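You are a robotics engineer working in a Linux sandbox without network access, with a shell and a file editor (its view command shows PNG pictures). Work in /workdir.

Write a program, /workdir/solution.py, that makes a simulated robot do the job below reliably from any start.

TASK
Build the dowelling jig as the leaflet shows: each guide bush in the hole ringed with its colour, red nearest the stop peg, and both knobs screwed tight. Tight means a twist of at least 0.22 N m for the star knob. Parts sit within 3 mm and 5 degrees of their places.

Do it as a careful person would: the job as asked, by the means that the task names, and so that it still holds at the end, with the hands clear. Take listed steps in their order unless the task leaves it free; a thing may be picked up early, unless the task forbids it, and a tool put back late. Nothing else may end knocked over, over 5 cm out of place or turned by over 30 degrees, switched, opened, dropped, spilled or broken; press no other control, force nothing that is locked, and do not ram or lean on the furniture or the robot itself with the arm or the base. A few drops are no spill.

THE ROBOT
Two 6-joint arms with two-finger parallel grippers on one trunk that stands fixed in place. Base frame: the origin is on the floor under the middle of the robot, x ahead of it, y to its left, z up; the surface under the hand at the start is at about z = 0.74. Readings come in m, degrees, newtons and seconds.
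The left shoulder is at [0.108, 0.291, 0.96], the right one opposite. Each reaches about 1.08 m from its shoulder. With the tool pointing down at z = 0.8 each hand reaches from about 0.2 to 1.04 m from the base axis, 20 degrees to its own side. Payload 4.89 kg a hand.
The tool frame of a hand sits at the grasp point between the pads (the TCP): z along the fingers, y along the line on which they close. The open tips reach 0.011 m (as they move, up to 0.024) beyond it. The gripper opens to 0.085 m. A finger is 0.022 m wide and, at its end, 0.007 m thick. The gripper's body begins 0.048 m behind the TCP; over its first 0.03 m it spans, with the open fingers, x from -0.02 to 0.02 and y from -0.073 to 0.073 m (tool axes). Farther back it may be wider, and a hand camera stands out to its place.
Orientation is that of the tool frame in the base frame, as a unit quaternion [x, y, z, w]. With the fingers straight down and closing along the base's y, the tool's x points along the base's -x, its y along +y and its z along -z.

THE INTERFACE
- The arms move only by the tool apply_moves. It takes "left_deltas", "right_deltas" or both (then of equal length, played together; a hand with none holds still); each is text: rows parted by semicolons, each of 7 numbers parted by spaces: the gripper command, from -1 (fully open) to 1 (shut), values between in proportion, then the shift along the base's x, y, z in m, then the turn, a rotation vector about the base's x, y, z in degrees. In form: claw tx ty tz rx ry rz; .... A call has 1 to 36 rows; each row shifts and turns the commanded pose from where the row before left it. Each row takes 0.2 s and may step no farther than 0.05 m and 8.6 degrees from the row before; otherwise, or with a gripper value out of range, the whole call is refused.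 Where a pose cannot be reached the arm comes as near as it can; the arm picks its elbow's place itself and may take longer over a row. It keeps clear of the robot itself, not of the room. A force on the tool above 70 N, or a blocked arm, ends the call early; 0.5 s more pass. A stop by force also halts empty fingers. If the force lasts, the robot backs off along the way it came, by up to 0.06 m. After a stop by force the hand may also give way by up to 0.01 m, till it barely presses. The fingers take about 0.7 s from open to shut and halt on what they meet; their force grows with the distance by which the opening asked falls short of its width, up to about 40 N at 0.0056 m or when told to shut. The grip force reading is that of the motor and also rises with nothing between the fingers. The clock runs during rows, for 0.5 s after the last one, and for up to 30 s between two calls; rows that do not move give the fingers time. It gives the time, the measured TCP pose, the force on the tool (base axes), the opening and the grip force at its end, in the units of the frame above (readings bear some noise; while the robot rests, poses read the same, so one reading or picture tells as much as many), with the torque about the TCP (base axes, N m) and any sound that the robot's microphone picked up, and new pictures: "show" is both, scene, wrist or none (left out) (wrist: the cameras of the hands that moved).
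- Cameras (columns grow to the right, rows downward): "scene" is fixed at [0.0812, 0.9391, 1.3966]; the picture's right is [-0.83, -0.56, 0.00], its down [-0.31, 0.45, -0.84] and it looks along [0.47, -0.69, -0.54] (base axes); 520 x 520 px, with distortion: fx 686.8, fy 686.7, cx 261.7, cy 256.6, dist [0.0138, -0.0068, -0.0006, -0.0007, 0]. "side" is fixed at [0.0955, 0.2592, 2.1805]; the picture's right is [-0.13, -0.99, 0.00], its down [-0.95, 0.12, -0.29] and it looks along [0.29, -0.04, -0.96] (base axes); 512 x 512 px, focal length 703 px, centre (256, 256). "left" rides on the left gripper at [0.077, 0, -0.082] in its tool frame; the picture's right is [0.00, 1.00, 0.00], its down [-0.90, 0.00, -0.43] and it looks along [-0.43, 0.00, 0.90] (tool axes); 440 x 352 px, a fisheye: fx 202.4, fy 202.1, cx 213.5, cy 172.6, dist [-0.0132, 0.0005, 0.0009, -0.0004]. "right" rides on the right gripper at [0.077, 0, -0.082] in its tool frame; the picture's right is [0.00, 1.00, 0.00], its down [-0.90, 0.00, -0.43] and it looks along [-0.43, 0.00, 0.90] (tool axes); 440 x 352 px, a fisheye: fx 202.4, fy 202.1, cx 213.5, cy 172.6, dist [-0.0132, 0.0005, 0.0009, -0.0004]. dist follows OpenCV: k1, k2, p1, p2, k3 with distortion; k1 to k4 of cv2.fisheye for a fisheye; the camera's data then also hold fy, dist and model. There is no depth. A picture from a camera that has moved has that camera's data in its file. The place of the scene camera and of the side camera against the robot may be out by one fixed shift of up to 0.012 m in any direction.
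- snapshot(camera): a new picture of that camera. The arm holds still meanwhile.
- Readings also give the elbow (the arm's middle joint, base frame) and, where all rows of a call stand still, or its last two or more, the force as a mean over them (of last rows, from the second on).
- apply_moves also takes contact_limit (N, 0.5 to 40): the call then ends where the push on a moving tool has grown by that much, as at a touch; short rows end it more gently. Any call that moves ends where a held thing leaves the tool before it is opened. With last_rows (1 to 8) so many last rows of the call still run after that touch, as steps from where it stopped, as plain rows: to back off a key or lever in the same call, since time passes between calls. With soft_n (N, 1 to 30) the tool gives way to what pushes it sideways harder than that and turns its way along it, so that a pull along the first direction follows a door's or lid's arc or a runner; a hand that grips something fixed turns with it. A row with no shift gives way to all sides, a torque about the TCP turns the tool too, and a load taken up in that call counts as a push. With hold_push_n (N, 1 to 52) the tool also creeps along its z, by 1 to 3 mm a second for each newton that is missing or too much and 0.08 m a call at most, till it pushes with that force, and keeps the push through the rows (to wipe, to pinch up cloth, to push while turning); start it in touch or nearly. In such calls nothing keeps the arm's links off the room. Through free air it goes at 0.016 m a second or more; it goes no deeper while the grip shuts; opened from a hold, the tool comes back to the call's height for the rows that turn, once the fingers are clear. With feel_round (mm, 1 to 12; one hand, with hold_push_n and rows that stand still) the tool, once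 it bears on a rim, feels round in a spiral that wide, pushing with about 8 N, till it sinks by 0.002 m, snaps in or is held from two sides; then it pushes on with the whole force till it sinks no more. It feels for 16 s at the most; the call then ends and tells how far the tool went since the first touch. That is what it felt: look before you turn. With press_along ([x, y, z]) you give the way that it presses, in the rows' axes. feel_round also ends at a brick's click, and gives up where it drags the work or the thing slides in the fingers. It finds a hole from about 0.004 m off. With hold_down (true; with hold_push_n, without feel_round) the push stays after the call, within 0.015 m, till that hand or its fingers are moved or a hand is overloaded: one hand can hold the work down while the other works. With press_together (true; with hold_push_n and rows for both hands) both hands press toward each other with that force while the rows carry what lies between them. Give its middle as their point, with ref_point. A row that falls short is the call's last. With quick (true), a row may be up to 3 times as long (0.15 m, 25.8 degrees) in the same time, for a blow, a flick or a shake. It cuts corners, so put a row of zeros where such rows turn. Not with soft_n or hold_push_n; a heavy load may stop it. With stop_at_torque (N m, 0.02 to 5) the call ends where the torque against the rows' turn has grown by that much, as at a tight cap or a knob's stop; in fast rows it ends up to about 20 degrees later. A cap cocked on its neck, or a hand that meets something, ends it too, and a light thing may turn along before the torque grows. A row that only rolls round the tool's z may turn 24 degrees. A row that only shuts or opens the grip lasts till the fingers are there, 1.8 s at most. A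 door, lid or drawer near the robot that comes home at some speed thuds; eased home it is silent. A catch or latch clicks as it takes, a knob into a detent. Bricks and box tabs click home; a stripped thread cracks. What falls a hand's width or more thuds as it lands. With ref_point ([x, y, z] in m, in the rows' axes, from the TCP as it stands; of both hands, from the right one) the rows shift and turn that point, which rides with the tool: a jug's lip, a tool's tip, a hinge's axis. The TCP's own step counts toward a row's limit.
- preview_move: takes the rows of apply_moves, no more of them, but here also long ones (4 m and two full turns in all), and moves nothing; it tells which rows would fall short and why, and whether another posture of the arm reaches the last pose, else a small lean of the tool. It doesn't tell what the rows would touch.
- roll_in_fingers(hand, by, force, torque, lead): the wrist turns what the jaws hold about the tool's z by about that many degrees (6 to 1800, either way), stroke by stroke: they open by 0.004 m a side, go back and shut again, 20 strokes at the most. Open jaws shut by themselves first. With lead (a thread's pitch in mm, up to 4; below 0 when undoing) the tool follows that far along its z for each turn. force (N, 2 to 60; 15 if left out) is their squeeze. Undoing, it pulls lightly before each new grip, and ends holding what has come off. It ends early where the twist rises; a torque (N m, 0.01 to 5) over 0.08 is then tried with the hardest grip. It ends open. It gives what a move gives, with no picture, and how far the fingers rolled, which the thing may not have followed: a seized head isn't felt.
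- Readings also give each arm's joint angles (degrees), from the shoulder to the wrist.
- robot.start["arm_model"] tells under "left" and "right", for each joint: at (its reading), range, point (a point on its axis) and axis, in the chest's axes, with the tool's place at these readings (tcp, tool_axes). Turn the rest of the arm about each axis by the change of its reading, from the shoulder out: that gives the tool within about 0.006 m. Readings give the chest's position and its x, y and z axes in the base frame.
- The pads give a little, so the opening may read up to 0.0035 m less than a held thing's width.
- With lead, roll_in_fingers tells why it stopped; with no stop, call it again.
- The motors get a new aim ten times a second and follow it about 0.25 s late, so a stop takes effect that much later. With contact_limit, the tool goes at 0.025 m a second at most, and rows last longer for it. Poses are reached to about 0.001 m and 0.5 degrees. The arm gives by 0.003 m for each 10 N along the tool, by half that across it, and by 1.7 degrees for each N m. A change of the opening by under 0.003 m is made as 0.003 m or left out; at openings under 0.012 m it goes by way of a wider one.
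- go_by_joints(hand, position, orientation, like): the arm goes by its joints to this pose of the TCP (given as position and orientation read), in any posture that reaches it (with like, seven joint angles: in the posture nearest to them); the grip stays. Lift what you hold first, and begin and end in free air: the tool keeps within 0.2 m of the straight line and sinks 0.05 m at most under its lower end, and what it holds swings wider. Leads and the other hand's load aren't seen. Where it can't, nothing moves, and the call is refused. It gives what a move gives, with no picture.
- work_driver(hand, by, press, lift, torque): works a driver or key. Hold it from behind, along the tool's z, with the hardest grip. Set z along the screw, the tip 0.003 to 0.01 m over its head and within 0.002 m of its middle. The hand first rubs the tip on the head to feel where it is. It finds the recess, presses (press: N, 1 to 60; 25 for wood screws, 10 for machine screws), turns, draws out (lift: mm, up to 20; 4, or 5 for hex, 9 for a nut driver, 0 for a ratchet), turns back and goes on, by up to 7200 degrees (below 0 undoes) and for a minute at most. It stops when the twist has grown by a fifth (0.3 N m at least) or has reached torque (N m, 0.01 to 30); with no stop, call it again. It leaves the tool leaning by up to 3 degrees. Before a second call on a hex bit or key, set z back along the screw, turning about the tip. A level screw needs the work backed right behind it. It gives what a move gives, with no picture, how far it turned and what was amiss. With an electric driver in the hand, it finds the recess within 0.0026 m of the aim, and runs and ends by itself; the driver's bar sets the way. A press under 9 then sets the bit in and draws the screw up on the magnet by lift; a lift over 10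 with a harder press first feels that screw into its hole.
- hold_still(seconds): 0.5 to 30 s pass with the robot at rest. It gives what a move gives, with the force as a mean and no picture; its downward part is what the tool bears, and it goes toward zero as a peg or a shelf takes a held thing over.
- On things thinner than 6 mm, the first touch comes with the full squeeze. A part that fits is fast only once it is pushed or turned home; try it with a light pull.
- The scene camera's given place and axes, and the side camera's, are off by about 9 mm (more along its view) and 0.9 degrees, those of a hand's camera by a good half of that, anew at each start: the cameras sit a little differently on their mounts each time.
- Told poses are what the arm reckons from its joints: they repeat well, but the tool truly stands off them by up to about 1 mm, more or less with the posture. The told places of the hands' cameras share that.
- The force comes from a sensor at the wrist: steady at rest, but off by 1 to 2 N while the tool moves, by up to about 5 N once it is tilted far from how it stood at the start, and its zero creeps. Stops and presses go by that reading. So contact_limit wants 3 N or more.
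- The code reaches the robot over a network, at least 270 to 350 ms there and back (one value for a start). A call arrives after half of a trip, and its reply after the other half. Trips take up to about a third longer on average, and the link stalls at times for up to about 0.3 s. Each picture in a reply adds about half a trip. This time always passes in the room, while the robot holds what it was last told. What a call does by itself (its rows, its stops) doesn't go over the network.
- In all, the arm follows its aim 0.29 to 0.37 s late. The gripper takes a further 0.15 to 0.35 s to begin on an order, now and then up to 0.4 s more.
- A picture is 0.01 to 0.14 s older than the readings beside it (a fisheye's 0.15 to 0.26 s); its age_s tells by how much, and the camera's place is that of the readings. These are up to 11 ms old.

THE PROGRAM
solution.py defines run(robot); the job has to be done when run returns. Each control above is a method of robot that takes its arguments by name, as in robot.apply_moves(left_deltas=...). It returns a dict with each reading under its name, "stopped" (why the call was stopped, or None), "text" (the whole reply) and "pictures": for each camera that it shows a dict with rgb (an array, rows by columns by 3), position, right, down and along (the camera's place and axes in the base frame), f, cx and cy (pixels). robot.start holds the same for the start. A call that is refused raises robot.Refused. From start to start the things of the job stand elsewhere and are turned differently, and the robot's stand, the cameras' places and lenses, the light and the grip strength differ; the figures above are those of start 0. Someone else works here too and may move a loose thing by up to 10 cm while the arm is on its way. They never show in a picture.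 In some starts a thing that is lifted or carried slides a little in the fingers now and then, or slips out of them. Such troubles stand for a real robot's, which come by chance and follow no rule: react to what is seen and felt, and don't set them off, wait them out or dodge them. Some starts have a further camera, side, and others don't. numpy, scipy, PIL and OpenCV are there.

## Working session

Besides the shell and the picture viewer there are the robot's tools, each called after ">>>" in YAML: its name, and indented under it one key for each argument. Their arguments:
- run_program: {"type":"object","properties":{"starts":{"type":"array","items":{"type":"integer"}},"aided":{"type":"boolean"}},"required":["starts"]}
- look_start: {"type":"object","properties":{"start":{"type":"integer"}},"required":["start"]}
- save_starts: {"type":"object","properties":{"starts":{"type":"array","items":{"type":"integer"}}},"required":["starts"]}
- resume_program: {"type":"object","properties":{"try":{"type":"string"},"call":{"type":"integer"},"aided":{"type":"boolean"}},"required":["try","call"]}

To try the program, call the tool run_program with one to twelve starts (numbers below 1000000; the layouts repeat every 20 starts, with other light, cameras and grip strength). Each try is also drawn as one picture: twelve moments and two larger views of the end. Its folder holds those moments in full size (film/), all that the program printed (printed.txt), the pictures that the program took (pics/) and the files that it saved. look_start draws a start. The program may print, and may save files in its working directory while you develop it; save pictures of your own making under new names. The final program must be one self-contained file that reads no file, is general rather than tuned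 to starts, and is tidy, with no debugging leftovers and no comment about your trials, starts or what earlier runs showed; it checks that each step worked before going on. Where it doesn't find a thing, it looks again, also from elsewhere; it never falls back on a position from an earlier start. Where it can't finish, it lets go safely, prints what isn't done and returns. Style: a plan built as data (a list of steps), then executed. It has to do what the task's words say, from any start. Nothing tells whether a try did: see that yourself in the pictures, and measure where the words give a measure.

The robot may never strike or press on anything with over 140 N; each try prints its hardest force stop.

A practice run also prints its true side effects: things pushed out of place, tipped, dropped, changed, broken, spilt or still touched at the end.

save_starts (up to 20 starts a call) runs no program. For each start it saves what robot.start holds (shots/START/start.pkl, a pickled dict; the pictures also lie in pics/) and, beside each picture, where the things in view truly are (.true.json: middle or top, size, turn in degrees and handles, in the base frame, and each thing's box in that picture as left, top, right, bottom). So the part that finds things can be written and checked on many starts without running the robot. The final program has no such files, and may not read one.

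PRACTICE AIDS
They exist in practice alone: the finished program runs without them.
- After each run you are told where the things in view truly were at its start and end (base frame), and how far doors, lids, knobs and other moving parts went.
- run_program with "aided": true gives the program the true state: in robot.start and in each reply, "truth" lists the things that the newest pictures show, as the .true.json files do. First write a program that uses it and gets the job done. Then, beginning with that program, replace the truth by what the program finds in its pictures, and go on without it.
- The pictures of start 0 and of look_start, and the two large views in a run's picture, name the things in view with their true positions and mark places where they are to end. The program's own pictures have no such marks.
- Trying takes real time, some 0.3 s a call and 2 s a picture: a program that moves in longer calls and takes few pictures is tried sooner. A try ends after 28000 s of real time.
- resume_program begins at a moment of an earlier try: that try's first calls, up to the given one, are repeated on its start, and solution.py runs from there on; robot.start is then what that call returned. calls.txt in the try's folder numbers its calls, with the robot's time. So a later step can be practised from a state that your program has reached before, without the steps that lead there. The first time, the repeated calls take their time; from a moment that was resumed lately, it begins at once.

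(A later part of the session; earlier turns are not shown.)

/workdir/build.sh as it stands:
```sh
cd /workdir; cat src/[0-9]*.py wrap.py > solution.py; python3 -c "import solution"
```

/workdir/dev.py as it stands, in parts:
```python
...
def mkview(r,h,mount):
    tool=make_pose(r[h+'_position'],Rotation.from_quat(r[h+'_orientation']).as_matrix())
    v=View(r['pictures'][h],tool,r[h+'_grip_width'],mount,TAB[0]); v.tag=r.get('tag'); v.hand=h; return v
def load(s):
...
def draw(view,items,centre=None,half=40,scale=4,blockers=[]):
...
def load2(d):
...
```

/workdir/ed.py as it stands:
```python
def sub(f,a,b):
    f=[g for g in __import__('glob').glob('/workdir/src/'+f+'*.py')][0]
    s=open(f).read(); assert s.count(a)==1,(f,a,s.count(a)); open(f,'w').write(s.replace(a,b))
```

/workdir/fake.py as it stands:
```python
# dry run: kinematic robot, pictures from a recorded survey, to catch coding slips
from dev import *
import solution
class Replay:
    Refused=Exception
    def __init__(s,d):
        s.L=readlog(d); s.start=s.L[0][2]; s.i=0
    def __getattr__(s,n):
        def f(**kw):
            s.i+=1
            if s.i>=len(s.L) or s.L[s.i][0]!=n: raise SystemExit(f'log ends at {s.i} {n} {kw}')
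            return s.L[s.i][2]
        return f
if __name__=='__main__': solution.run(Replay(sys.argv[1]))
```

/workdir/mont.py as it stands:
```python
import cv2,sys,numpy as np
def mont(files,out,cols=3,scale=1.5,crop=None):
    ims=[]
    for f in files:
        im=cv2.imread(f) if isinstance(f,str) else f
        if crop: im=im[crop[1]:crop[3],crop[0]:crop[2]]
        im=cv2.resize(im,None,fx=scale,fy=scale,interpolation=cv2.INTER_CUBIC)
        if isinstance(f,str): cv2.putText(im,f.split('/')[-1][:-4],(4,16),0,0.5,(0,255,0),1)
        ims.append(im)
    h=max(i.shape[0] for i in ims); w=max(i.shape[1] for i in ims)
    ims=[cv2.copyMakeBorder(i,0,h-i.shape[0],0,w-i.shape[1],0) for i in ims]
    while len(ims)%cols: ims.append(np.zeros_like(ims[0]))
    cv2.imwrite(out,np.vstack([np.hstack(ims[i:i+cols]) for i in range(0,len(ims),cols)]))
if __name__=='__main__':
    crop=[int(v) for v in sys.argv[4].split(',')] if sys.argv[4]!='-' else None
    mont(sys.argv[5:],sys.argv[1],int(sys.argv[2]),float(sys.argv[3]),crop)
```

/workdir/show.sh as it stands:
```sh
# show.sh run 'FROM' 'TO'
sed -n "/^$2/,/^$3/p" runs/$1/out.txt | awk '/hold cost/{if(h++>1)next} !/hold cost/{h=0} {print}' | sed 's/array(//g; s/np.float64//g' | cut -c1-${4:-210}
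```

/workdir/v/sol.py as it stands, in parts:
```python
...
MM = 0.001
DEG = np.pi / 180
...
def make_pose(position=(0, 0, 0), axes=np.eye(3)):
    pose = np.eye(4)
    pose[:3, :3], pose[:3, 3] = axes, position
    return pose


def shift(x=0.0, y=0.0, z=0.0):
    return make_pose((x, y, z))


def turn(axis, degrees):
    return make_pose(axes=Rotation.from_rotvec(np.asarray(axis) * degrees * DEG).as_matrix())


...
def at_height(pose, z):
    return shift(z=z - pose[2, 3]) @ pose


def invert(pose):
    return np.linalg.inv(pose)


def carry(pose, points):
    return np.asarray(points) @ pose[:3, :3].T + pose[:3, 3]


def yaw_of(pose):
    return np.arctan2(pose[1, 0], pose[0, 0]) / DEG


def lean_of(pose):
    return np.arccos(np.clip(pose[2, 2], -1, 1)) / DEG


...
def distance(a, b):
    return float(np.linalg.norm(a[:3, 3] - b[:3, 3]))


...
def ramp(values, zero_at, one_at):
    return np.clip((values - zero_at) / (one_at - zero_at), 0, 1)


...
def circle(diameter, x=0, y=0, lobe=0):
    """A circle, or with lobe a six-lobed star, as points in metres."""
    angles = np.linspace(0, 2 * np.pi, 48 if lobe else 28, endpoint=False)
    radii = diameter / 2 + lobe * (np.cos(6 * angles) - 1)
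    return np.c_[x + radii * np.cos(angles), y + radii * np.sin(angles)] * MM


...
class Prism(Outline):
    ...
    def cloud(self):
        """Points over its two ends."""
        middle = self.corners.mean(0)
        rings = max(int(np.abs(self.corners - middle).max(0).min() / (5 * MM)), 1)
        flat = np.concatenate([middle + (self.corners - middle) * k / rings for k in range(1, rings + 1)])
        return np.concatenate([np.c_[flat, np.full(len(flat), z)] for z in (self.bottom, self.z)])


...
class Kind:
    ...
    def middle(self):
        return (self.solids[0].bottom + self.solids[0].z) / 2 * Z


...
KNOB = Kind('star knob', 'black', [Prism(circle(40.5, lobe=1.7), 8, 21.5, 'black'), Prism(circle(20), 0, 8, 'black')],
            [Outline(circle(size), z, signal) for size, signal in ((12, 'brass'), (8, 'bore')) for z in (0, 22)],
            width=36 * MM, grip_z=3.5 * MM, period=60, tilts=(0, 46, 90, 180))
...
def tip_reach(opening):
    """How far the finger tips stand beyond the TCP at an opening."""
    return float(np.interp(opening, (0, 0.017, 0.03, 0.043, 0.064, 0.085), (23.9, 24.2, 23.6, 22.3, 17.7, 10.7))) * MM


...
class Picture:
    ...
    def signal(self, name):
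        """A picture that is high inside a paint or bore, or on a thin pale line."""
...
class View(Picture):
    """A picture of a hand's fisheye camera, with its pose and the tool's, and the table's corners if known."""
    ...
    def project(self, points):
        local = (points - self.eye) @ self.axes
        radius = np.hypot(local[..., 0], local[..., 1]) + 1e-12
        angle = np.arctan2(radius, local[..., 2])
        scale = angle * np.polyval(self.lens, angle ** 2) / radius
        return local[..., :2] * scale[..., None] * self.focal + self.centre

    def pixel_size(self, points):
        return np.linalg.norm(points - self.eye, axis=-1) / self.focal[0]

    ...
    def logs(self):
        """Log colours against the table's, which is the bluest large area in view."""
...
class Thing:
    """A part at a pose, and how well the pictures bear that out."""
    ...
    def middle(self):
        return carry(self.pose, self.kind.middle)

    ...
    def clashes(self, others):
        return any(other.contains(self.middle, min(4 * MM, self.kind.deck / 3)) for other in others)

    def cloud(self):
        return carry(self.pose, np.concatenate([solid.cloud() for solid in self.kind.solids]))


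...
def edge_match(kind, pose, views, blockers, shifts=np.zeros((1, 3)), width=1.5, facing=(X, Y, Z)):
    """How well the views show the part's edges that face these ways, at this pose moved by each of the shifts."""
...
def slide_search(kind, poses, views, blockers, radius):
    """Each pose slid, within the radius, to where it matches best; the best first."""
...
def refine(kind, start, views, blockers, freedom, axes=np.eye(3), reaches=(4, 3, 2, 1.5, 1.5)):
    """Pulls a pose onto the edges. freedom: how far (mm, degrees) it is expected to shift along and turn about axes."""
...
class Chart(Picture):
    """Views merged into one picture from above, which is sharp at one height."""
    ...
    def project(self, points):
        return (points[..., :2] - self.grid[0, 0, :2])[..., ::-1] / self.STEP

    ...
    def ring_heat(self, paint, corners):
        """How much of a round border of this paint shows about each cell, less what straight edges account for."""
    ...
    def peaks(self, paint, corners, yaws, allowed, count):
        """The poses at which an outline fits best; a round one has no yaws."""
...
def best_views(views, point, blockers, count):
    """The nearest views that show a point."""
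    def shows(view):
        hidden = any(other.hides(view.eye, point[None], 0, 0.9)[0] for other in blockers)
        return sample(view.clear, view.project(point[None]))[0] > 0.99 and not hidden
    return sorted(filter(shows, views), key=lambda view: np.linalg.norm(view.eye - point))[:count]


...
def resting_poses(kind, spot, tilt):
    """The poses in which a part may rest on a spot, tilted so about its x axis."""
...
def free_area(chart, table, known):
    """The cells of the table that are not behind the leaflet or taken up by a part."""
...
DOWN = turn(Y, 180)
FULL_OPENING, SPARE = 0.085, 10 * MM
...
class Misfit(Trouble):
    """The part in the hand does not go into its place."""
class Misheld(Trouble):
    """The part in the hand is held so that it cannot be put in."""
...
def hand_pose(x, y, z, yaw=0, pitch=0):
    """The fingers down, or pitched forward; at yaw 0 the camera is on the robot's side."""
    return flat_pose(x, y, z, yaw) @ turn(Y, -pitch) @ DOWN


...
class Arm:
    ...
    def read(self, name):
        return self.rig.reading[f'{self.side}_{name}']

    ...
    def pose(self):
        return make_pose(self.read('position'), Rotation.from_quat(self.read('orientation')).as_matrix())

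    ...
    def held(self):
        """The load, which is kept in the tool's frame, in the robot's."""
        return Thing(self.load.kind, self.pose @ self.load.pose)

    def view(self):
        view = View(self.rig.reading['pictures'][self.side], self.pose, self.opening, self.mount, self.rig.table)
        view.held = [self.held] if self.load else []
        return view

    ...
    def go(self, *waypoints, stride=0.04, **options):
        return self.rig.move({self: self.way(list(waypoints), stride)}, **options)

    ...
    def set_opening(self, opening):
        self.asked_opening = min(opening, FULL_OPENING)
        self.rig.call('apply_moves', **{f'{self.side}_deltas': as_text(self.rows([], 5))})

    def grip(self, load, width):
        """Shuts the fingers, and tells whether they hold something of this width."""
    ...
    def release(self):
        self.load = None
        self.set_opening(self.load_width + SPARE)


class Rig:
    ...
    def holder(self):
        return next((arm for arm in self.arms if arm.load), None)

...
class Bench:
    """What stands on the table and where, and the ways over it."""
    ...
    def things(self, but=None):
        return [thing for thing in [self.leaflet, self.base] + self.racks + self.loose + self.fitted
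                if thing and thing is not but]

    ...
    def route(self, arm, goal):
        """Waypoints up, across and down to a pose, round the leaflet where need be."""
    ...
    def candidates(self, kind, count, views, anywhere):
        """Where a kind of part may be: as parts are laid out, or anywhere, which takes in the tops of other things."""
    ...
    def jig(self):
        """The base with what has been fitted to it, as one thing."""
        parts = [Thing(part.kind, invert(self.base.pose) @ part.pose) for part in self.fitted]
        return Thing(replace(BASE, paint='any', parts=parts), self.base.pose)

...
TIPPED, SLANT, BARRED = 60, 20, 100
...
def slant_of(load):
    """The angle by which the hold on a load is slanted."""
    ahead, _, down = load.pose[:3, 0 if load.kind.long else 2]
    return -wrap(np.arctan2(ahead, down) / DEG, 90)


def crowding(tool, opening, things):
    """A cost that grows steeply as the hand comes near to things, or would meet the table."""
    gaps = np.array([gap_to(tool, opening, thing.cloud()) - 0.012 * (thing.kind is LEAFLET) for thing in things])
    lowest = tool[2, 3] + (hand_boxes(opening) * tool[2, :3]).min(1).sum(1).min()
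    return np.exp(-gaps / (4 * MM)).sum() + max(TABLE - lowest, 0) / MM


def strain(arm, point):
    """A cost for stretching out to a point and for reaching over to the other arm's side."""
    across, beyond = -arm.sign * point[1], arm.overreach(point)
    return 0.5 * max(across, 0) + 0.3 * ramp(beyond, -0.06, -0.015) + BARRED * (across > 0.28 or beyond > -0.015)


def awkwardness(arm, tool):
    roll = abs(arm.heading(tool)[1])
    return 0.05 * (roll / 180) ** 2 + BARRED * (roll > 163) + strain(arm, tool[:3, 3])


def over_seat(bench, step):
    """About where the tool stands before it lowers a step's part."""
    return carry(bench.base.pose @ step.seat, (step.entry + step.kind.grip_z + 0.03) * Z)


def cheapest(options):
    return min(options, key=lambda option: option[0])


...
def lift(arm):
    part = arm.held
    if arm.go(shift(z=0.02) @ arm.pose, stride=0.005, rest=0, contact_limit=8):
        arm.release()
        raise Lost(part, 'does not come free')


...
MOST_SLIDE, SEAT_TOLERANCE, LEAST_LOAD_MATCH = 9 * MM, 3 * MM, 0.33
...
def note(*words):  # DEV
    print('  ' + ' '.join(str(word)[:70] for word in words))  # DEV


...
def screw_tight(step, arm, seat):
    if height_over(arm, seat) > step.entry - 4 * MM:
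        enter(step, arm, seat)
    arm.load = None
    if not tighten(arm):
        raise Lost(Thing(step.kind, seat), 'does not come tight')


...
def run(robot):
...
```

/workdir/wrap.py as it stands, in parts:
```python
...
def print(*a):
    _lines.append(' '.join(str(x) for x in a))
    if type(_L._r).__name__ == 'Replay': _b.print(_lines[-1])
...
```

```bash
cd /workdir && bash show.sh 028_start206 'FIRST KNOB' 'XXX' 230 | head -70
```

```text
FIRST KNOB 176 591.2
  hold cost 0.17 right -15 [ 0.    0.   26.45] 46
  seen 0.70 [-0.08  0.14] 0
  seen 0.65 [0.28 0.1 ] 0
  at [ 0.3  -0.49 -0.45] None
  grip 0.0352 31.5
  DROP stopped in row 17 (right hand): the held thing left the tool; the commanded pose is now the measured one [ 609.25 -212.77  927.45]
Trouble: the star knob slipped out of the fingers.
star knob [(0.47, [ 512.28, -228.08,  757.82]), 46)]
  again [(0.36, [ 512.16, -236.22,  757.82]), 46), (0.15, [885.65, 585.45, 757.82]), 46), (0.14, [ 637.4 , -206.86,  781.67]), 46)]
star knob [(0.36, [ 512.16, -236.22,  757.82]), 46)]
  again [(0.61, [ 516.07, -231.68,  754.75]), 0), (0.28, [ 498.73, -217.09,  758.25]), 90)]
  hold cost 1.53 right 41 [ 0.    0.   26.45] 46
  seen 0.73 [-0.26  0.09] 0
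  seen 0.61 [-0.16  0.1 ] 0
  at [-0.06 -0.4  -6.95] stopped in row 6 (right hand): the force on the tool changed by as muc
Trouble: the star knob could not be gripped.
star knob [(0.42, [ 512.01, -235.71,  757.82]), 46)]
  again [(0.42, [ 519.25, -227.79,  757.82]), 46), (0.15, [898.04, 241.91, 757.82]), 46), (0.15, [438.39, 584.73, 757.82]), 46)]
  hold cost 3.80 right -136 [ 0.    0.   26.05] 50
  seen 0.55 [0.17 1.43] 46
  seen 0.45 [0.18 0.05] 46
  at [  0.78   0.78 -11.62] stopped in row 7 (right hand): the force on the tool changed by as muc
Trouble: the star knob could not be gripped.
star knob [(0.44, [ 512.  , -235.58,  757.82]), 46), (0.22, [610.46,  17.09, 781.67]), 46)]
  again [(0.35, [ 511.48, -236.7 ,  757.82]), 46), (0.15, [ 510.92, -216.94,  757.82]), 46), (0.15, [854.42, 584.83, 757.82]), 46)]
  hold cost 5.49 right -125 [ 0.    0.   26.05] 50
  seen 0.53 [0.81 1.6 ] 46
  seen 0.44 [ 0.2  -0.47] 46
  at [  0.79  -0.16 -11.8 ] stopped in row 7 (right hand): the force on the tool changed by as muc
Trouble: the star knob could not be gripped.
star knob [(0.45, [ 520.48, -228.67,  757.82]), 46)]
  again [(0.4, [ 512.48, -236.33,  757.82]), 46), (0.15, [883.71, 243.34, 757.82]), 46), (0.14, [873.93, 584.66, 757.82]), 46)]
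  hold cost 6.78 right -125 [ 0.    0.   26.05] 46
  seen 0.57 [1.31 1.55] 45
  seen 0.43 [-0.38 -0.93] 45
  at [  0.66   0.29 -14.63] stopped in row 6 (right hand): the force on the tool changed by as muc
Trouble: the star knob could not be gripped.
star knob [(0.43, [ 520.58, -229.13,  757.82]), 46)]
  again [(0.38, [ 512.34, -236.16,  757.82]), 46), (0.18, [609.35,   2.78, 781.67]), 46), (0.15, [899.84, 241.44, 757.82]), 46)]
  hold cost 7.75 right -125 [ 0.    0.   26.05] 50
  seen 0.53 [1.2  1.46] 45
  seen 0.45 [ 0.49 -0.08] 45
  at [  0.11  -0.13 -12.43] stopped in row 7 (right hand): the force on the tool changed by as muc
Trouble: the star knob could not be gripped.
star knob [(0.43, [ 511.78, -235.57,  757.82]), 46)]
  again [(0.39, [ 511.84, -235.61,  757.82]), 46), (0.18, [609.39,   2.31, 781.67]), 46), (0.18, [588.86,  51.37, 781.67]), 46)]
  hold cost 8.60 right -125 [ 0.    0.   26.05] 46
  seen 0.55 [1.29 1.77] 45
  seen 0.44 [-0.04 -0.54] 45
  at [  0.78  -0.08 -13.88] stopped in row 6 (right hand): the force on the tool changed by as muc
Trouble: the star knob could not be gripped.
star knob [(0.46, [ 512.1 , -235.42,  757.82]), 46)]
  again [(0.39, [ 512.79, -226.94,  757.82]), 46), (0.17, [609.17,   2.61, 781.67]), 46), (0.14, [900.01, 241.83, 757.82]), 46)]
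  hold cost 9.22 right 25 [ 0.    0.   26.45] 41
  seen 0.27 [-1.04 -3.3 ] 44
Trouble: the star knob is not where it was.
star knob [(0.42, [ 512.21, -235.57,  757.82]), 46)]
  again [(0.33, [ 511.91, -236.51,  757.82]), 46), (0.17, [ 511.33, -205.89,  757.82]), 46), (0.16, [590.72,  48.53, 781.67]), 46)]
  hold cost 8.40 right 55 [ 0.    0.   26.05] 50
  seen 0.33 [-2.99 -4.57] 44
Trouble: the star knob is not where it was.
Stopped, as the first knob could not be fitted.
Not done: first knob, second knob
```

```bash
cd /workdir && python3 - <<'E'
from dev import *
V,T,M,L=load2('028_start206')
P=np.array([0.517,-0.232,0.755]); ims=[]
for i in range(183,235):
    r=L[i][2]
    if 'right' in r['pictures']:
        v=mkview(r,'right',M['right']); dd=np.linalg.norm(v.eye-P)
        if dd<0.26:
            im=draw(v,[],P,half=int(0.05/v.pixel_size(P)),scale=1); im=draw(v,[],P,half=0.05/v.pixel_size(P),scale=380/(0.1/v.pixel_size(P)))
            im=cv2.resize(im,(380,380)); cv2.putText(im,f'{i} {dd:.2f}',(10,20),0,0.6,(0,255,255),2); ims.append(im)
print(len(ims)); ims=ims[:12]
while len(ims)%4: ims.append(ims[0]*0)
cv2.imwrite('v/m.png',np.vstack([np.hstack(ims[i:i+4]) for i in range(0,len(ims),4)]))
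E
```

```text
12
```

View /workdir/v/m.png

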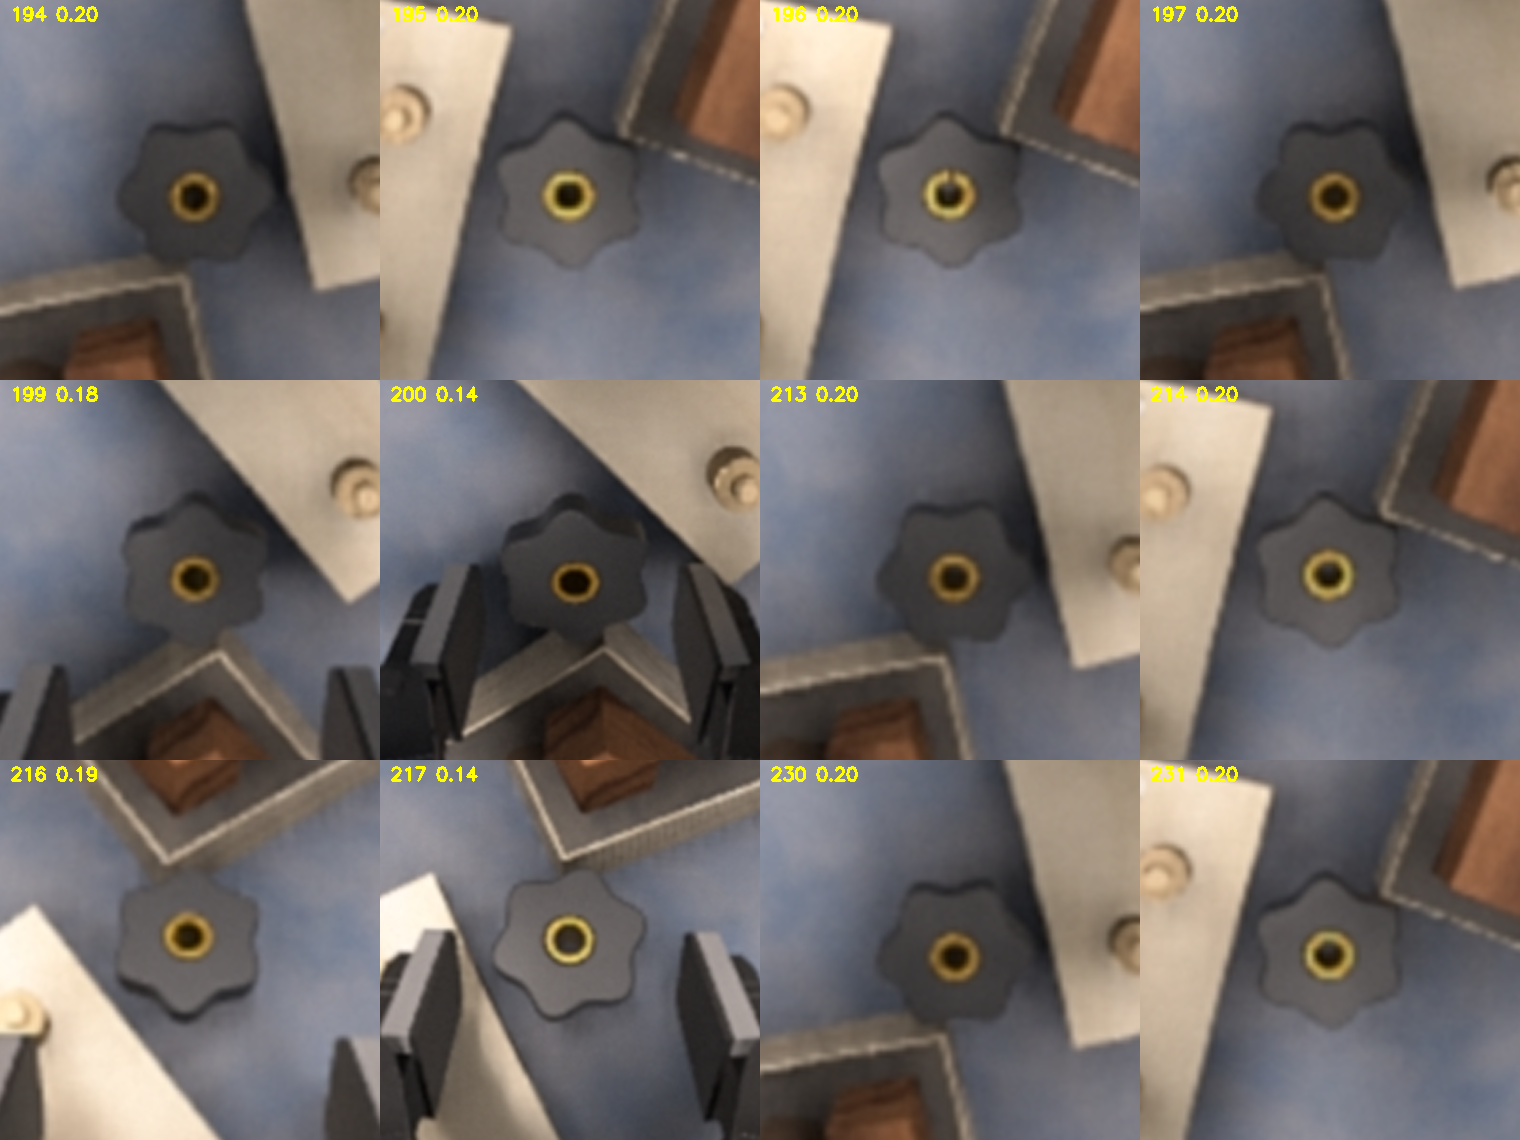

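```bash
cd /workdir && cat > t33.py <<'E'
from fake import *
S=solution
old=S.Bench.candidates; n=[0]
def cand(self,kind,count,views,anywhere):
    fits=old(self,kind,count,views,anywhere)
    if kind is S.KNOB and anywhere:
        n[0]+=1
        if n[0]==2:
            known=self.things()
            for r in self.racks: print('rack',r.pose[:3,3],S.yaw_of(r.pose),r.kind.solids[0].corners.min(0),r.kind.solids[0].corners.max(0))
            spot=S.shift(0.516,-0.2317,0.74)
            vs=S.best_views(views,spot[:3,3]+kind.deck*S.Z,known,4)
            print([round(np.linalg.norm(v.eye-spot[:3,3]),2) for v in vs])
            for tilt in kind.tilts:
                for g in S.slide_search(kind,S.resting_poses(kind,spot,tilt),vs,known,8*MM)[:2]:
                    f=S.refine(kind,g.pose,vs,known,(4,4,.1,.2,.2,6)); print(tilt,round(g.match,2),round(f.match,2),f.middle/MM,f.clashes(known))
            chart=S.Chart(views,0.74+kind.solids[0].z-3*MM)
            allowed=S.free_area(chart,self.rig.table,known)
            for p in chart.peaks(kind.paint,kind.solids[0].corners,[],allowed,30):
                nearest=S.best_views(views,p[:3,3],known,4)
                g=S.slide_search(kind,[S.at_height(p,0.74)],nearest,known,6*MM)[0]
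                print(p[:2,3]/MM,round(g.match,2),g.clashes(known))
            h=chart.ring_heat(kind.paint,kind.solids[0].corners); c=chart.project(spot[:3,3]).astype(int)
            sl=np.s_[c[1]-40:c[1]+40,c[0]-40:c[0]+40]
            im=np.hstack([np.clip(chart.logs[sl][...,::-1]*80+128,0,255),np.dstack([chart.signal('black')[sl]*255]*3),np.dstack([h[sl]*600]*3)])
            cv2.imwrite('v/m.png',cv2.resize(im,None,fx=6,fy=6,interpolation=0))
            raise SystemExit
    return fits
S.Bench.candidates=cand
import io,contextlib
S.run(Replay('028_start206'))
E
python3 t33.py 2>&1 | tail -48
```

```text
  at [ 0.3  -0.49 -0.45] None
  grip 0.0352 31.5
  DROP stopped in row 17 (right hand): the held thing left the tool; the commanded pose is now the measured one [ 609.25 -212.77  927.45]
Trouble: the star knob slipped out of the fingers.
star knob [(0.47, array([ 512.28, -228.08,  757.82]), 46)]
rack [0.43 0.21 0.74] 87.64071996675278 [-0.06 -0.02] [0.06 0.02]
rack [ 0.47 -0.25  0.74] 91.18954523845908 [-0.06 -0.02] [0.06 0.02]
rack [0.66 0.22 0.74] -177.34234577807658 [-0.06 -0.02] [0.05 0.02]
[np.float64(0.22), np.float64(0.22), np.float64(0.3), np.float64(0.3)]
0 0.53 0.49 [ 516.1  -231.53  754.76] False
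0 0.53 0.49 [ 516.12 -231.53  754.76] False
46 0.48 0.42 [ 520.57 -229.38  757.81] False
46 0.47 0.41 [ 519.15 -227.66  757.81] False
90 0.24 0.21 [ 513.82 -226.24  758.25] False
90 0.23 0.21 [ 510.44 -223.62  758.25][ WARN:0@196.679] global loadsave.cpp:1063 imwrite_ Unsupported depth image for selected encoder is fallbacked to CV_8U.
 False
180 0.5 0.46 [ 516.14 -231.46  746.76] False
180 0.5 0.45 [ 516.15 -231.44  746.75] False
[ 652. -202.] 0.14 True
[ 504. -248.] 0.14 False
[606.  46.] 0.15 True
[ 532. -220.] 0.16 False
[ 502. -216.] 0.17 False
[840. 244.] 0.1 False
[636. -64.] 0.04 True
[ 566. -216.] 0.12 True
[706. 128.] 0.12 True
[ 522. -150.] 0.07 False
[572. 564.] 0.06 False
[ 612. -198.] 0.04 True
[876. 588.] 0.11 False
[558.  52.] 0.16 True
[672.  42.] 0.15 True
[ 662. -582.] 0.09 False
[ 348. -202.] 0.13 False
[444. 268.] 0.12 True
[608. -16.] 0.12 True
[ 642. -120.] 0.03 True
[ 682. -132.] 0.04 False
[876. 250.] 0.07 False
[426. 570.] 0.11 False
[884. 530.] 0.02 False
[668. -60.] 0.11 True
[ 486. -286.] 0.07 True
[530. -40.] 0.06 False
[ 808. -206.] 0.04 False
[640.  64.] 0.05 False
[672.  -6.] 0.1 True
```

View /workdir/v/m.png

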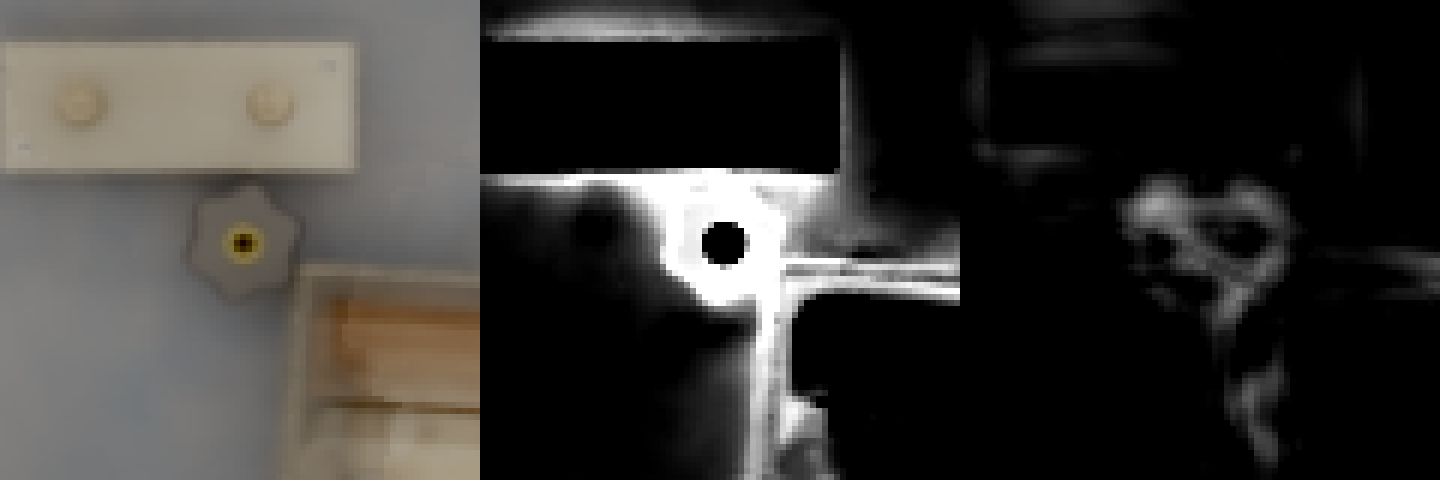

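```bash
cd /workdir && cp -r src src_028 && cat ed.py t4.py && python3 - <<'E'
from ed import sub
sub('10','''def flat_pose(''','''def turn_about(point, axis, degrees):
    return shift(*point) @ turn(axis, degrees) @ shift(*-point)


def flat_pose(''')
sub('40','''    kind, middle = thing.kind, thing.middle
    skews = (-2, 0, 2) if kind.long else np.arange(0, max(kind.period, 1), 6)
    poses = [shift(*middle) @ turn(Z, skew) @ shift(*-middle) @ thing.pose for skew in skews]
''','''    kind = thing.kind
    skews = (-2, 0, 2) if kind.long else np.arange(0, max(kind.period, 1), 6)
    poses = [turn_about(thing.middle, Z, skew) @ thing.pose for skew in skews]
''')
sub('40','''        for peak in chart.peaks(kind.paint, top.corners, [], allowed, 30):
''','''        rings, patches = (chart.peaks(kind.paint, top.corners, yaws, allowed, n) for yaws, n in (([], 30), ([0], 8)))
        for peak in rings + patches:
''')
sub('40','''        glances = [glance for glance in glances if not glance.clashes(known)]
        spots = [glance.pose for glance in sorted(glances, key=lambda glance: -glance.match)[:count + 5]]
''','''        spots = []
        for glance in sorted(glances, key=lambda glance: -glance.match):
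            if not glance.clashes(known) and all(distance(glance.pose, spot) > 3 * MM for spot in spots):
                spots.append(glance.pose)
        spots = spots[:count + 5]
''')
sub('40','''    found = []
    for fit in sorted((identify(kind, spot, views, known) for spot in spots), key=lambda fit: -fit.match):
''','''    fits = [identify(kind, spot, views, known) for spot in spots]
    fits += [identify(kind, shift(*fit.middle[:2], level), views, known) for fit in fits
             if fit.match > 0.3 and lean_of(fit.pose) > 20 and not kind.long]
    found = []
    for fit in sorted(fits, key=lambda fit: -fit.match):
''')
sub('50','''            if arm.load and arm.opening < arm.load_width - 5 * MM:
                dropped, arm.load = arm.held, None
                print('  DROP', self.reading['stopped'], dropped.middle / MM)  # DEV
''','''            if arm.load and arm.opening < min(arm.load_width, arm.load.kind.width) - 5 * MM:
                dropped = arm.held
                print('  DROP', self.reading['stopped'], dropped.middle / MM, arm.opening)  # DEV
                arm.release()
''')
sub('60','''        A faint sighting counts only if it shows no change.
        """''','''        Without its ends it is not followed lengthwise. A faint sighting counts only if it shows no change.
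        """''')
sub('60','''        moved = np.linalg.norm(seen.cloud() - jig.cloud(), axis=1).max()
        print(''','''        length = seen.pose[:3, 0]
        ends_show = edge_match(jig.kind, seen.pose, views, blockers, facing=[length])[0] > 0.25
        if not ends_show:
            seen.pose = shift(*length * (length @ (jig.middle - seen.middle))) @ seen.pose
        moved = np.linalg.norm(seen.cloud() - jig.cloud(), axis=1).max()
        print(''')
sub('60','''        if seen.match < (0.2 if moved < 2.5 * MM else 0.4):
            return False
        if ends and edge_match(jig.kind, seen.pose, views, blockers, facing=[seen.pose[:3, 0]])[0] < 0.25:
            return False
''','''        if seen.match < (0.2 if moved < 2.5 * MM else 0.4) or ends and not ends_show:
            return False
''')
sub('70','''    return seating + min(strain(arm, over_seat(bench, step)), 2)
''','''    return min(seating, 4) + min(strain(arm, over_seat(bench, step)), 2)
''')
sub('70','''    foot = np.r_[part.middle[:2], part.cloud()[:, 2].min()]
    around = [thing for thing in bench.things(but=part) if not thing.contains(foot, 2 * MM + kind.perch)]
    options = []
''','''    around, options = bench.around(part), []
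''')
sub('60','''    def arm_for(self, point):''','''    def around(self, part):
        """The other things, but for those that a part stands on or in."""
        return [thing for thing in self.things(but=part) if not thing.contains(part.foot, 2 * MM + part.kind.perch)]

    def arm_for(self, point):''')
sub('30','''    def contains(self, points, margin):''','''    @property
    def foot(self):
        return np.r_[self.middle[:2], self.cloud()[:, 2].min()]

    @property
    def top(self):
        return self.cloud()[:, 2].max()

    def contains(self, points, margin):''')
sub('40','''afloat = fit.cloud()[:, 2].min() - spot[2, 3]''','''afloat = fit.foot[2] - spot[2, 3]''')
sub('40','''shift(*-tipped.middle[:2], -tipped.cloud()[:, 2].min()) @ tipped.pose''','''shift(*-tipped.foot) @ tipped.pose''')
sub('40','''(Thing(kind, pose).cloud()[:, 2].min() if tilt''','''(Thing(kind, pose).foot[2] if tilt''')
sub('40','''other.cloud()[:, 2].max() > level + MM''','''other.top > level + MM''')
sub('70','''def take_hold(bench, step):''','''def drag_clear(bench, arm, part):
    """Sets the shut fingers on a part that is too hemmed in to be gripped, and draws it toward open ground."""
    around = bench.around(part)
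    others = np.concatenate([thing.cloud()[:, :2] for thing in around])

    def room(point):
        return min(np.linalg.norm(others - point, axis=1).min(), cv2.pointPolygonTest(bench.rig.table, point, True))

    way = max(circle(2 * DRAG), key=lambda way: sum(room(part.middle[:2] + share * way) for share in (0.5, 1, 2)))
    tools = [hand_pose(*part.middle[:2], part.top + tip_reach(0), np.arctan2(*way[::-1]) / DEG + yaw)
             for yaw in range(0, 360, 30)]
    tool = min(tools, key=lambda tool: crowding(tool, 0, around) + awkwardness(arm, tool))
    arm.go(at_height(arm.pose, part.top + 0.08))
    arm.set_opening(0)
    arm.go(*bench.route(arm, shift(z=0.01) @ tool))
    if arm.go(shift(z=-4 * MM) @ tool, stride=0.002, contact_limit=3):
        arm.go(shift(*way) @ arm.pose, stride=0.002, hold_push_n=4)
    note('dragged', way / MM, (arm.pose[:3, 3] - tool[:3, 3]) / MM, arm.read('force'))  # DEV
    arm.go(shift(z=0.02) @ arm.pose, stride=0.005)
    arm.asked_opening = FULL_OPENING


def take_hold(bench, step):''')
sub('70','''TIPPED, SLANT, BARRED = 60, 20, 100
''','''TIPPED, SLANT, BARRED, DRAG = 60, 20, 100, 20
SWINGS = (0, -14, 14, -22, 22, -30, 30)
''')
sub('70','''clear = part.cloud()[:, 2].max() + 5 * MM''','''clear = part.top + 5 * MM''')
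sub('70','''    if np.linalg.norm(miss) > 3 * MM or not arm.grip(load, hold.width):
        bench.failed_grips.append(tool)
''','''    if np.linalg.norm(miss) > max(3 * MM, 0.45 * (clear - 5 * MM)) or not arm.grip(load, hold.width):
        bench.failed_grips.append(tool)
        lodged = any(thing.contains(part.foot + (3 * MM - part.kind.perch) * Z, 0) for thing in bench.things(but=part))
        if crowding(tool, arm.opening, bench.around(part)) > 0.7 and not lodged:
            drag_clear(bench, arm, part)
''')
sub('70','''def lift(arm):
    part = arm.held
    if arm.go(shift(z=0.02) @ arm.pose, stride=0.005, rest=0, contact_limit=8):
''','''def lift(arm, height, most_pull):
    part = arm.held
    if arm.go(shift(z=height) @ arm.pose, stride=0.005, rest=0, contact_limit=most_pull):
''')
sub('70','''    """Measures how the part lies in the fingers, and tells how well it showed. A short one slides only along them."""
    kind, axes = arm.load.kind, view.tool[:3, :3]
    view.held = []
    way, slides = axes[:, 0 if kind.long else 2], np.arange(-7, 7.1, 0.5) * MM
    matches = edge_match(kind, arm.held.pose, [view], [], np.outer(slides, way), width=2.0, facing=[way])
    guess = shift(*way * slides[np.argmax(matches * ramp(np.abs(slides), 40 * MM, 0))]) @ arm.held.pose
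''','''    """Measures how the part lies in the fingers, and tells how well it showed.

    A short one slides only along them. A knob may also swing between them, and cannot be screwed on then.
    """
    kind, axes, guesses = arm.load.kind, view.tool[:3, :3], []
    view.held = []
    way, slides = axes[:, 0 if kind.long else 2], np.arange(-7, 7.1, 0.5) * MM
    may_swing = kind is KNOB and lean_of(DOWN @ arm.load.pose) < TIPPED
    for swing in SWINGS if may_swing else [0]:
        pose = turn_about(arm.held.middle, axes[:, 1], swing) @ arm.held.pose
        matches = edge_match(kind, pose, [view], [], np.outer(slides, way), width=2.0, facing=[way])
        matches *= ramp(np.abs(slides), 40 * MM, 0)
        guesses.append((0.12 * bool(swing) - matches.max(), shift(*way * slides[matches.argmax()]) @ pose))
    guess = cheapest(guesses)[1]
''')
sub('70','''        arm.load = load
    view.held = [arm.held]
''','''        arm.load = load
    if may_swing and abs(slant_of(arm.load)) > SLANT / 2:
        raise Misheld(f'the {kind.name} has swung in the fingers')
    view.held = [arm.held]
''')
sub('70','''def enter(step, arm, seat):''','''def give_up(step, arm, how):
    """Draws the part back, gently enough to leave the jig where it is."""
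    lift(arm, step.entry + 5 * MM, most_pull=5)
    raise Misfit(f'the {step.name} {how}')


def enter(step, arm, seat):''')
sub('70','''raise Misfit(f'the {step.name} does not go in')''','''give_up(step, arm, 'does not go in')''')
sub('70','''raise Misfit(f'the {step.name} does not go home')''','''give_up(step, arm, 'does not go home')''')
sub('80','''        seat = bench.base.pose @ step.seat
        if step.kind is KNOB and distance(rig.holder.held.pose, seat) < step.entry - 4 * MM:
            arm = rig.holder
            screw_tight(step, arm, seat)
            return arm
        lift(rig.holder)
''','''        arm, seat = rig.holder, bench.base.pose @ step.seat
        x, y, z = carry(invert(seat), arm.held.pose[:3, 3])
        if np.hypot(x, y) < SEAT_TOLERANCE and z < step.entry - 4 * MM and not step.kind.long:
            step.action(step, arm, seat)
            return arm
        lift(arm, 0.02, most_pull=8)
''')
E
bash build.sh; python3 t33.py 2>&1 | grep -A3 'slipped out' | tail -4
```

```text
def sub(f,a,b):
    f=[g for g in __import__('glob').glob('/workdir/src/'+f+'*.py')][0]
    s=open(f).read(); assert s.count(a)==1,(f,a,s.count(a)); open(f,'w').write(s.replace(a,b))
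from dev import *
sol.print=lambda *a:0
INV={v:k for k,v in KIND.items()}
for s in sys.argv[1:]:
    V,T,_,_=load2(s)
    t0=time.time()
    lf=fit_leaflet(find_leaflet(V[:2]).pose,V); tab=np.minimum(TAB[0],(lf.pose[0,3]+0.12,9)).astype(np.float32); sol.print=lambda *a:0
    t=[t for t in T if 'leaflet' in t['name']][0]
    c=carry(flat_pose(*lf.pose[:3,3],yaw_of(lf.pose)),[0,0.096,0])
    out=f"{s} leaf {lf.match:.2f} d{(c[:2]-t['centre'][:2])/MM} sl{lean_of(lf.pose):.0f}"
    known=[lf]
    for k,n in((BASE,1),(BAR,1),(FENCE,1),(RED,1),(YELLOW,1),(BLUE,1),(WASHER,2),(SPACER,2),(KNOB,2),(PEG,1)):
        F=search(k,V,tab,known,n); known+=F[:n]
        if k is BLUE:
            R=find_racks(V,tab,known); known+=R; out+=' racks'+str([tuple(int(x) for x in np.ptp(r.kind.solids[0].corners,axis=0)/MM) for r in R])
        out+=' '+k.name[:4]
        for f in F[:n]:
            c=carry(f.pose,[0,0,max(s.z for s in k.solids)/2])
            t=min([t for t in T if t['name']==INV[k]],key=lambda t:np.linalg.norm(c-t['centre']))
            e=np.linalg.norm(c-t['centre'])/MM; dl=abs(lean_of(f.pose)-t['tilt']); dy=abs(wrap(yaw_of(f.pose)-t['yaw'],k.period)) if k.period else 0
            out+=f" {f.match:.2f}"+(f"!!(e{e:.0f} l{lean_of(f.pose):.0f}/{t['tilt']} y{dy:.0f} {c})" if e>3 or dl>6 or dy>4 else '')
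        out+=f"/{F[n].match:.2f}" if len(F)>n else '/-'
        if k is not FENCE and len(F)>n and F[n].match>0.42: out+=str(F[n].middle[:2])
    print(out,f'{time.time()-t0:.0f}s',flush=True)
Trouble: the blue bush slipped out of the fingers.
Stopped, as 'left'.
Not done: blue bush, first washer, second washer, first knob, second knob
```

```bash
cd /workdir && python3 - <<'E'
from ed import sub
sub('70','''    arm.go(shift(z=0.02) @ arm.pose, stride=0.005)
    arm.asked_opening = FULL_OPENING
''','''    arm.go(shift(z=0.02) @ arm.pose, stride=0.005)
''')
s=open('fake.py').read()
s=s.replace("            s.i+=1\n","            if n=='apply_moves' and 'show' not in kw and 'show' in s.L[s.i+1][1]: return s.L[s.i][2]\n            s.i+=1\n")
open('fake.py','w').write(s)
E
bash build.sh
cat > t34.py <<'E'
from fake import *
S=solution
# knob finder on the logged views of 206 after the drop
V,T,M,L=load2('028_start206')
old=S.Bench.find_again
def fa(self,thing):
    if thing.kind is not S.KNOB: return old(self,thing)
    self.loose=[o for o in self.loose if o is not thing]
    def vs(a,b): return [S.View(L[i][2]['pictures'][h],make_pose(L[i][2][h+'_position'],Rotation.from_quat(L[i][2][h+'_orientation']).as_matrix()),L[i][2][h+'_grip_width'],M[h],self.rig.table) for i in range(a,b) for h in L[i][2]['pictures']]
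    for a,b in ((183,194),(183,196),(202,213),(202,215),(219,230),(219,232)):
        t=time.time(); F=self.candidates(S.KNOB,2,vs(a,b),True)
        print(a,b,[(round(f.match,2),f.middle/MM,round(lean_of(f.pose))) for f in F[:3]],round(time.time()-t))
    raise SystemExit
S.Bench.find_again=fa
S.run(Replay('028_start206'))
E
(python3 t34.py 2>&1 | tail -8) & python3 t4.py 028_start200 028_start201 028_start202 028_start203 028_start204 028_start205 028_start206 028_start207 028_start208 028_start209 2>&1 | cut -c1-420; wait
```

```text
Still running in the background as job /tmp/bash_jobs.1000/884298b96879 (pid 9461).
```

```bash
cat /tmp/bash_jobs.1000/884298b96879/stdout
```

```text
  DROP stopped in row 17 (right hand): the held thing left the tool; the commanded pose is now the measured one [ 609.25 -212.77  927.45] 0.0
Trouble: the star knob slipped out of the fingers.
183 194 [(np.float64(0.47), array([ 512.28, -228.08,  757.82]), 46), (np.float64(0.18), array([ 537.69, -220.31,  757.82]), 46), (np.float64(0.15), array([879.75, 243.73, 757.82]), 46)] 55
183 196 [(np.float64(0.5), array([ 516.03, -231.66,  754.75]), 0), (np.float64(0.14), array([ 637.39, -206.86,  781.67]), 46), (np.float64(0.14), array([434.01, 584.78, 757.82]), 46)] 73
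202 213 [(np.float64(0.46), array([ 516.35, -231.43,  754.75]), 0), (np.float64(0.15), array([592.24,  52.82, 781.67]), 46), (np.float64(0.15), array([438.39, 584.73, 757.82]), 46)] 68
202 215 [(np.float64(0.51), array([ 516.19, -231.62,  754.75]), 0), (np.float64(0.15), array([592.38,  49.39, 781.67]), 46), (np.float64(0.14), array([ 577.05, -205.23,  782.11]), 90)] 83
219 230 [(np.float64(0.46), array([ 516.35, -231.74,  754.75]), 0), (np.float64(0.22), array([610.54,  16.93, 781.67]), 46), (np.float64(0.17), array([ 537.52, -218.19,  757.82]), 46)] 65
219 232 [(np.float64(0.5), array([ 516.16, -231.68,  754.75]), 0), (np.float64(0.22), array([610.54,  16.93, 781.67]), 46), (np.float64(0.16), array([595.38,  44.26, 770.61]), 180)] 76
028_start200 leaf 0.82 d[1.32 1.17] sl63 base 0.43/0.17 guid 0.46/0.17 fenc 0.82/0.38 red  0.71/- yell 0.91/0.25 racks[(184, 36), (116, 42), (214, 42)] blue 0.81/- wash 0.59 0.53/0.29 spac 0.75 0.75/0.22 star 0.70 0.61/0.11 stop 0.96/0.65[0.91 0.7 ] 74s
028_start201 leaf 0.83 d[ 0.69 -0.67] sl64 base 0.58/0.18 guid 0.75/0.19 fenc 0.93/0.38 red  0.85/- yell 0.95/0.27 racks[(174, 34), (112, 40), (210, 46)] blue 0.92/- wash 0.65 0.61/0.35 spac 0.70 0.58/0.25 star 0.70 0.67/0.19 stop 0.92/0.69[0.92 0.55] 77s
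028_start202 leaf 0.89 d[ 0.04 -0.16] sl62 base 0.37/0.04 guid 0.60/0.19 fenc 0.93/0.40 red  0.81/- yell 0.88/0.29 racks[(182, 34), (112, 40), (168, 46)] blue 0.85/- wash 0.56 0.54/0.32 spac 0.63 0.57/0.21 star 0.73 0.60/0.15 stop 0.71/0.46[ 0.25 -0.57] 75s
028_start203 leaf 0.89 d[1.39 0.17] sl63 base 0.52/0.16 guid 0.70/0.21 fenc 0.83/0.42 red  0.76/- yell 0.89/0.28 racks[(120, 42), (216, 42)] blue 0.77/- wash 0.67 0.61/0.36 spac 0.73 0.57/0.22 star 0.61 0.59/0.13 stop 0.82/0.41 70s
028_start204 leaf 0.78 d[ 0.35 -0.68] sl62 base 0.63/0.17 guid 0.80/0.22 fenc 0.93/0.27 red  0.80/- yell 0.92/0.27 racks[(184, 36), (112, 40), (212, 42)] blue 0.84/- wash 0.72 0.69/0.28 spac 0.75 0.75/0.23 star 0.69 0.69/0.17 stop 0.90/0.45[0.58 0.18] 72s
028_start205 leaf 0.71 d[ 2.27 -1.95] sl63 base 0.60/0.03 guid 0.78/0.20 fenc 0.95/0.29 red  0.85/- yell 0.96/0.29 racks[(112, 40), (214, 44)] blue 0.91/- wash 0.74 0.72/0.32 spac 0.71 0.67/0.17 star 0.69 0.67/0.14 stop 0.91/0.68[0.92 0.5 ] 83s
028_start206 leaf 0.61 d[ 1.93 -1.96] sl63 base 0.46/0.15 guid 0.71/0.06 fenc 0.92/0.33 red  0.65/- yell 0.96/0.23 racks[(126, 31), (110, 43), (108, 47)] blue 0.81/0.10 wash 0.47 0.47/0.28 spac 0.71 0.64/0.21 star 0.61 0.60/0.22 stop 0.65!!(e478 l90/0 y0 [0.89 0.6  0.75])/0.58[0.64 0.19] 70s
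028_start207 leaf 0.75 d[0.74 0.07] sl63 base 0.49/0.08 guid 0.65/0.18 fenc 0.83/0.30 red  0.79/- yell 0.90/0.23 racks[(186, 36), (112, 42), (214, 46)] blue 0.86/- wash 0.69 0.62/0.33 spac 0.67 0.66/0.20 star 0.73 0.65/0.18 stop 0.93/0.50[ 0.35 -0.53] 66s
028_start208 leaf 0.78 d[0.94 0.05] sl62 base 0.45/0.11 guid 0.55/0.19 fenc 0.87/0.35 red  0.81/- yell 0.93/0.29 racks[(188, 36), (114, 40), (210, 46)] blue 0.84/- wash 0.55 0.49/0.30 spac 0.68 0.64/0.19 star 0.71 0.60/0.13 stop 0.95/0.48[ 0.35 -0.52] 53s
028_start209 leaf 0.75 d[ 2.74 -1.15] sl65 base 0.46/0.21 guid 0.68/0.16 fenc 0.83/0.33 red  0.69/- yell 0.80/0.25 racks[(186, 32), (112, 40), (214, 42)] blue 0.75/- wash 0.63 0.60/0.33 spac 0.73 0.65/0.19 star 0.68 0.49/0.20 stop 0.85/0.70[0.88 0.55] 57s
```

```bash
cd /workdir && for s in 200 201 205 206 209; do grep -A1 '^stop peg' runs/028_start$s/out.txt | sed 's/array(//g' | cut -c1-220; done; python3 - <<'E'
from dev import *
ims=[]
for s,P in (('206',(0.89,0.6)),('209',(0.88,0.55)),('200',(0.91,0.7))):
    V,T,M,L=load2('028_start'+s)
    P=np.array([*P,0.75])
    for v in best_views(V,P,[],2): ims.append(draw(v,[],P,half=50,scale=3.8))
cv2.imwrite('v/m.png',np.vstack([np.hstack(ims[0::2]),np.hstack(ims[1::2])]))
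E
```

```text
stop peg [(0.96, [472.77, 481.65, 765.  ]), 0)]
STOP PEG 14 73.0
stop peg [(0.92, [ 542.26, -103.02,  765.  ]), 0)]
STOP PEG 10 35.1
stop peg [(0.91, [530.03,  66.82, 750.  ]), 90)]
  again [(0.91, [530.38,  67.18, 750.  ]), 90), (0.68, [922.72, 498.14, 750.  ]), 90)]
stop peg [(0.65, [884.8 , 595.32, 750.  ]), 90), (0.58, [639.54, 189.85, 765.  ]), 0)]
  again [(0.73, [639.46, 189.93, 765.  ]), 0), (0.46, [ 349.08, -567.35,  750.  ]), 90)]
stop peg [(0.85, [527.47, 217.44, 750.  ]), 90)]
  again [(0.86, [527.7 , 217.47, 750.  ]), 90), (0.68, [929.02, 546.07, 750.  ]), 90)]
```

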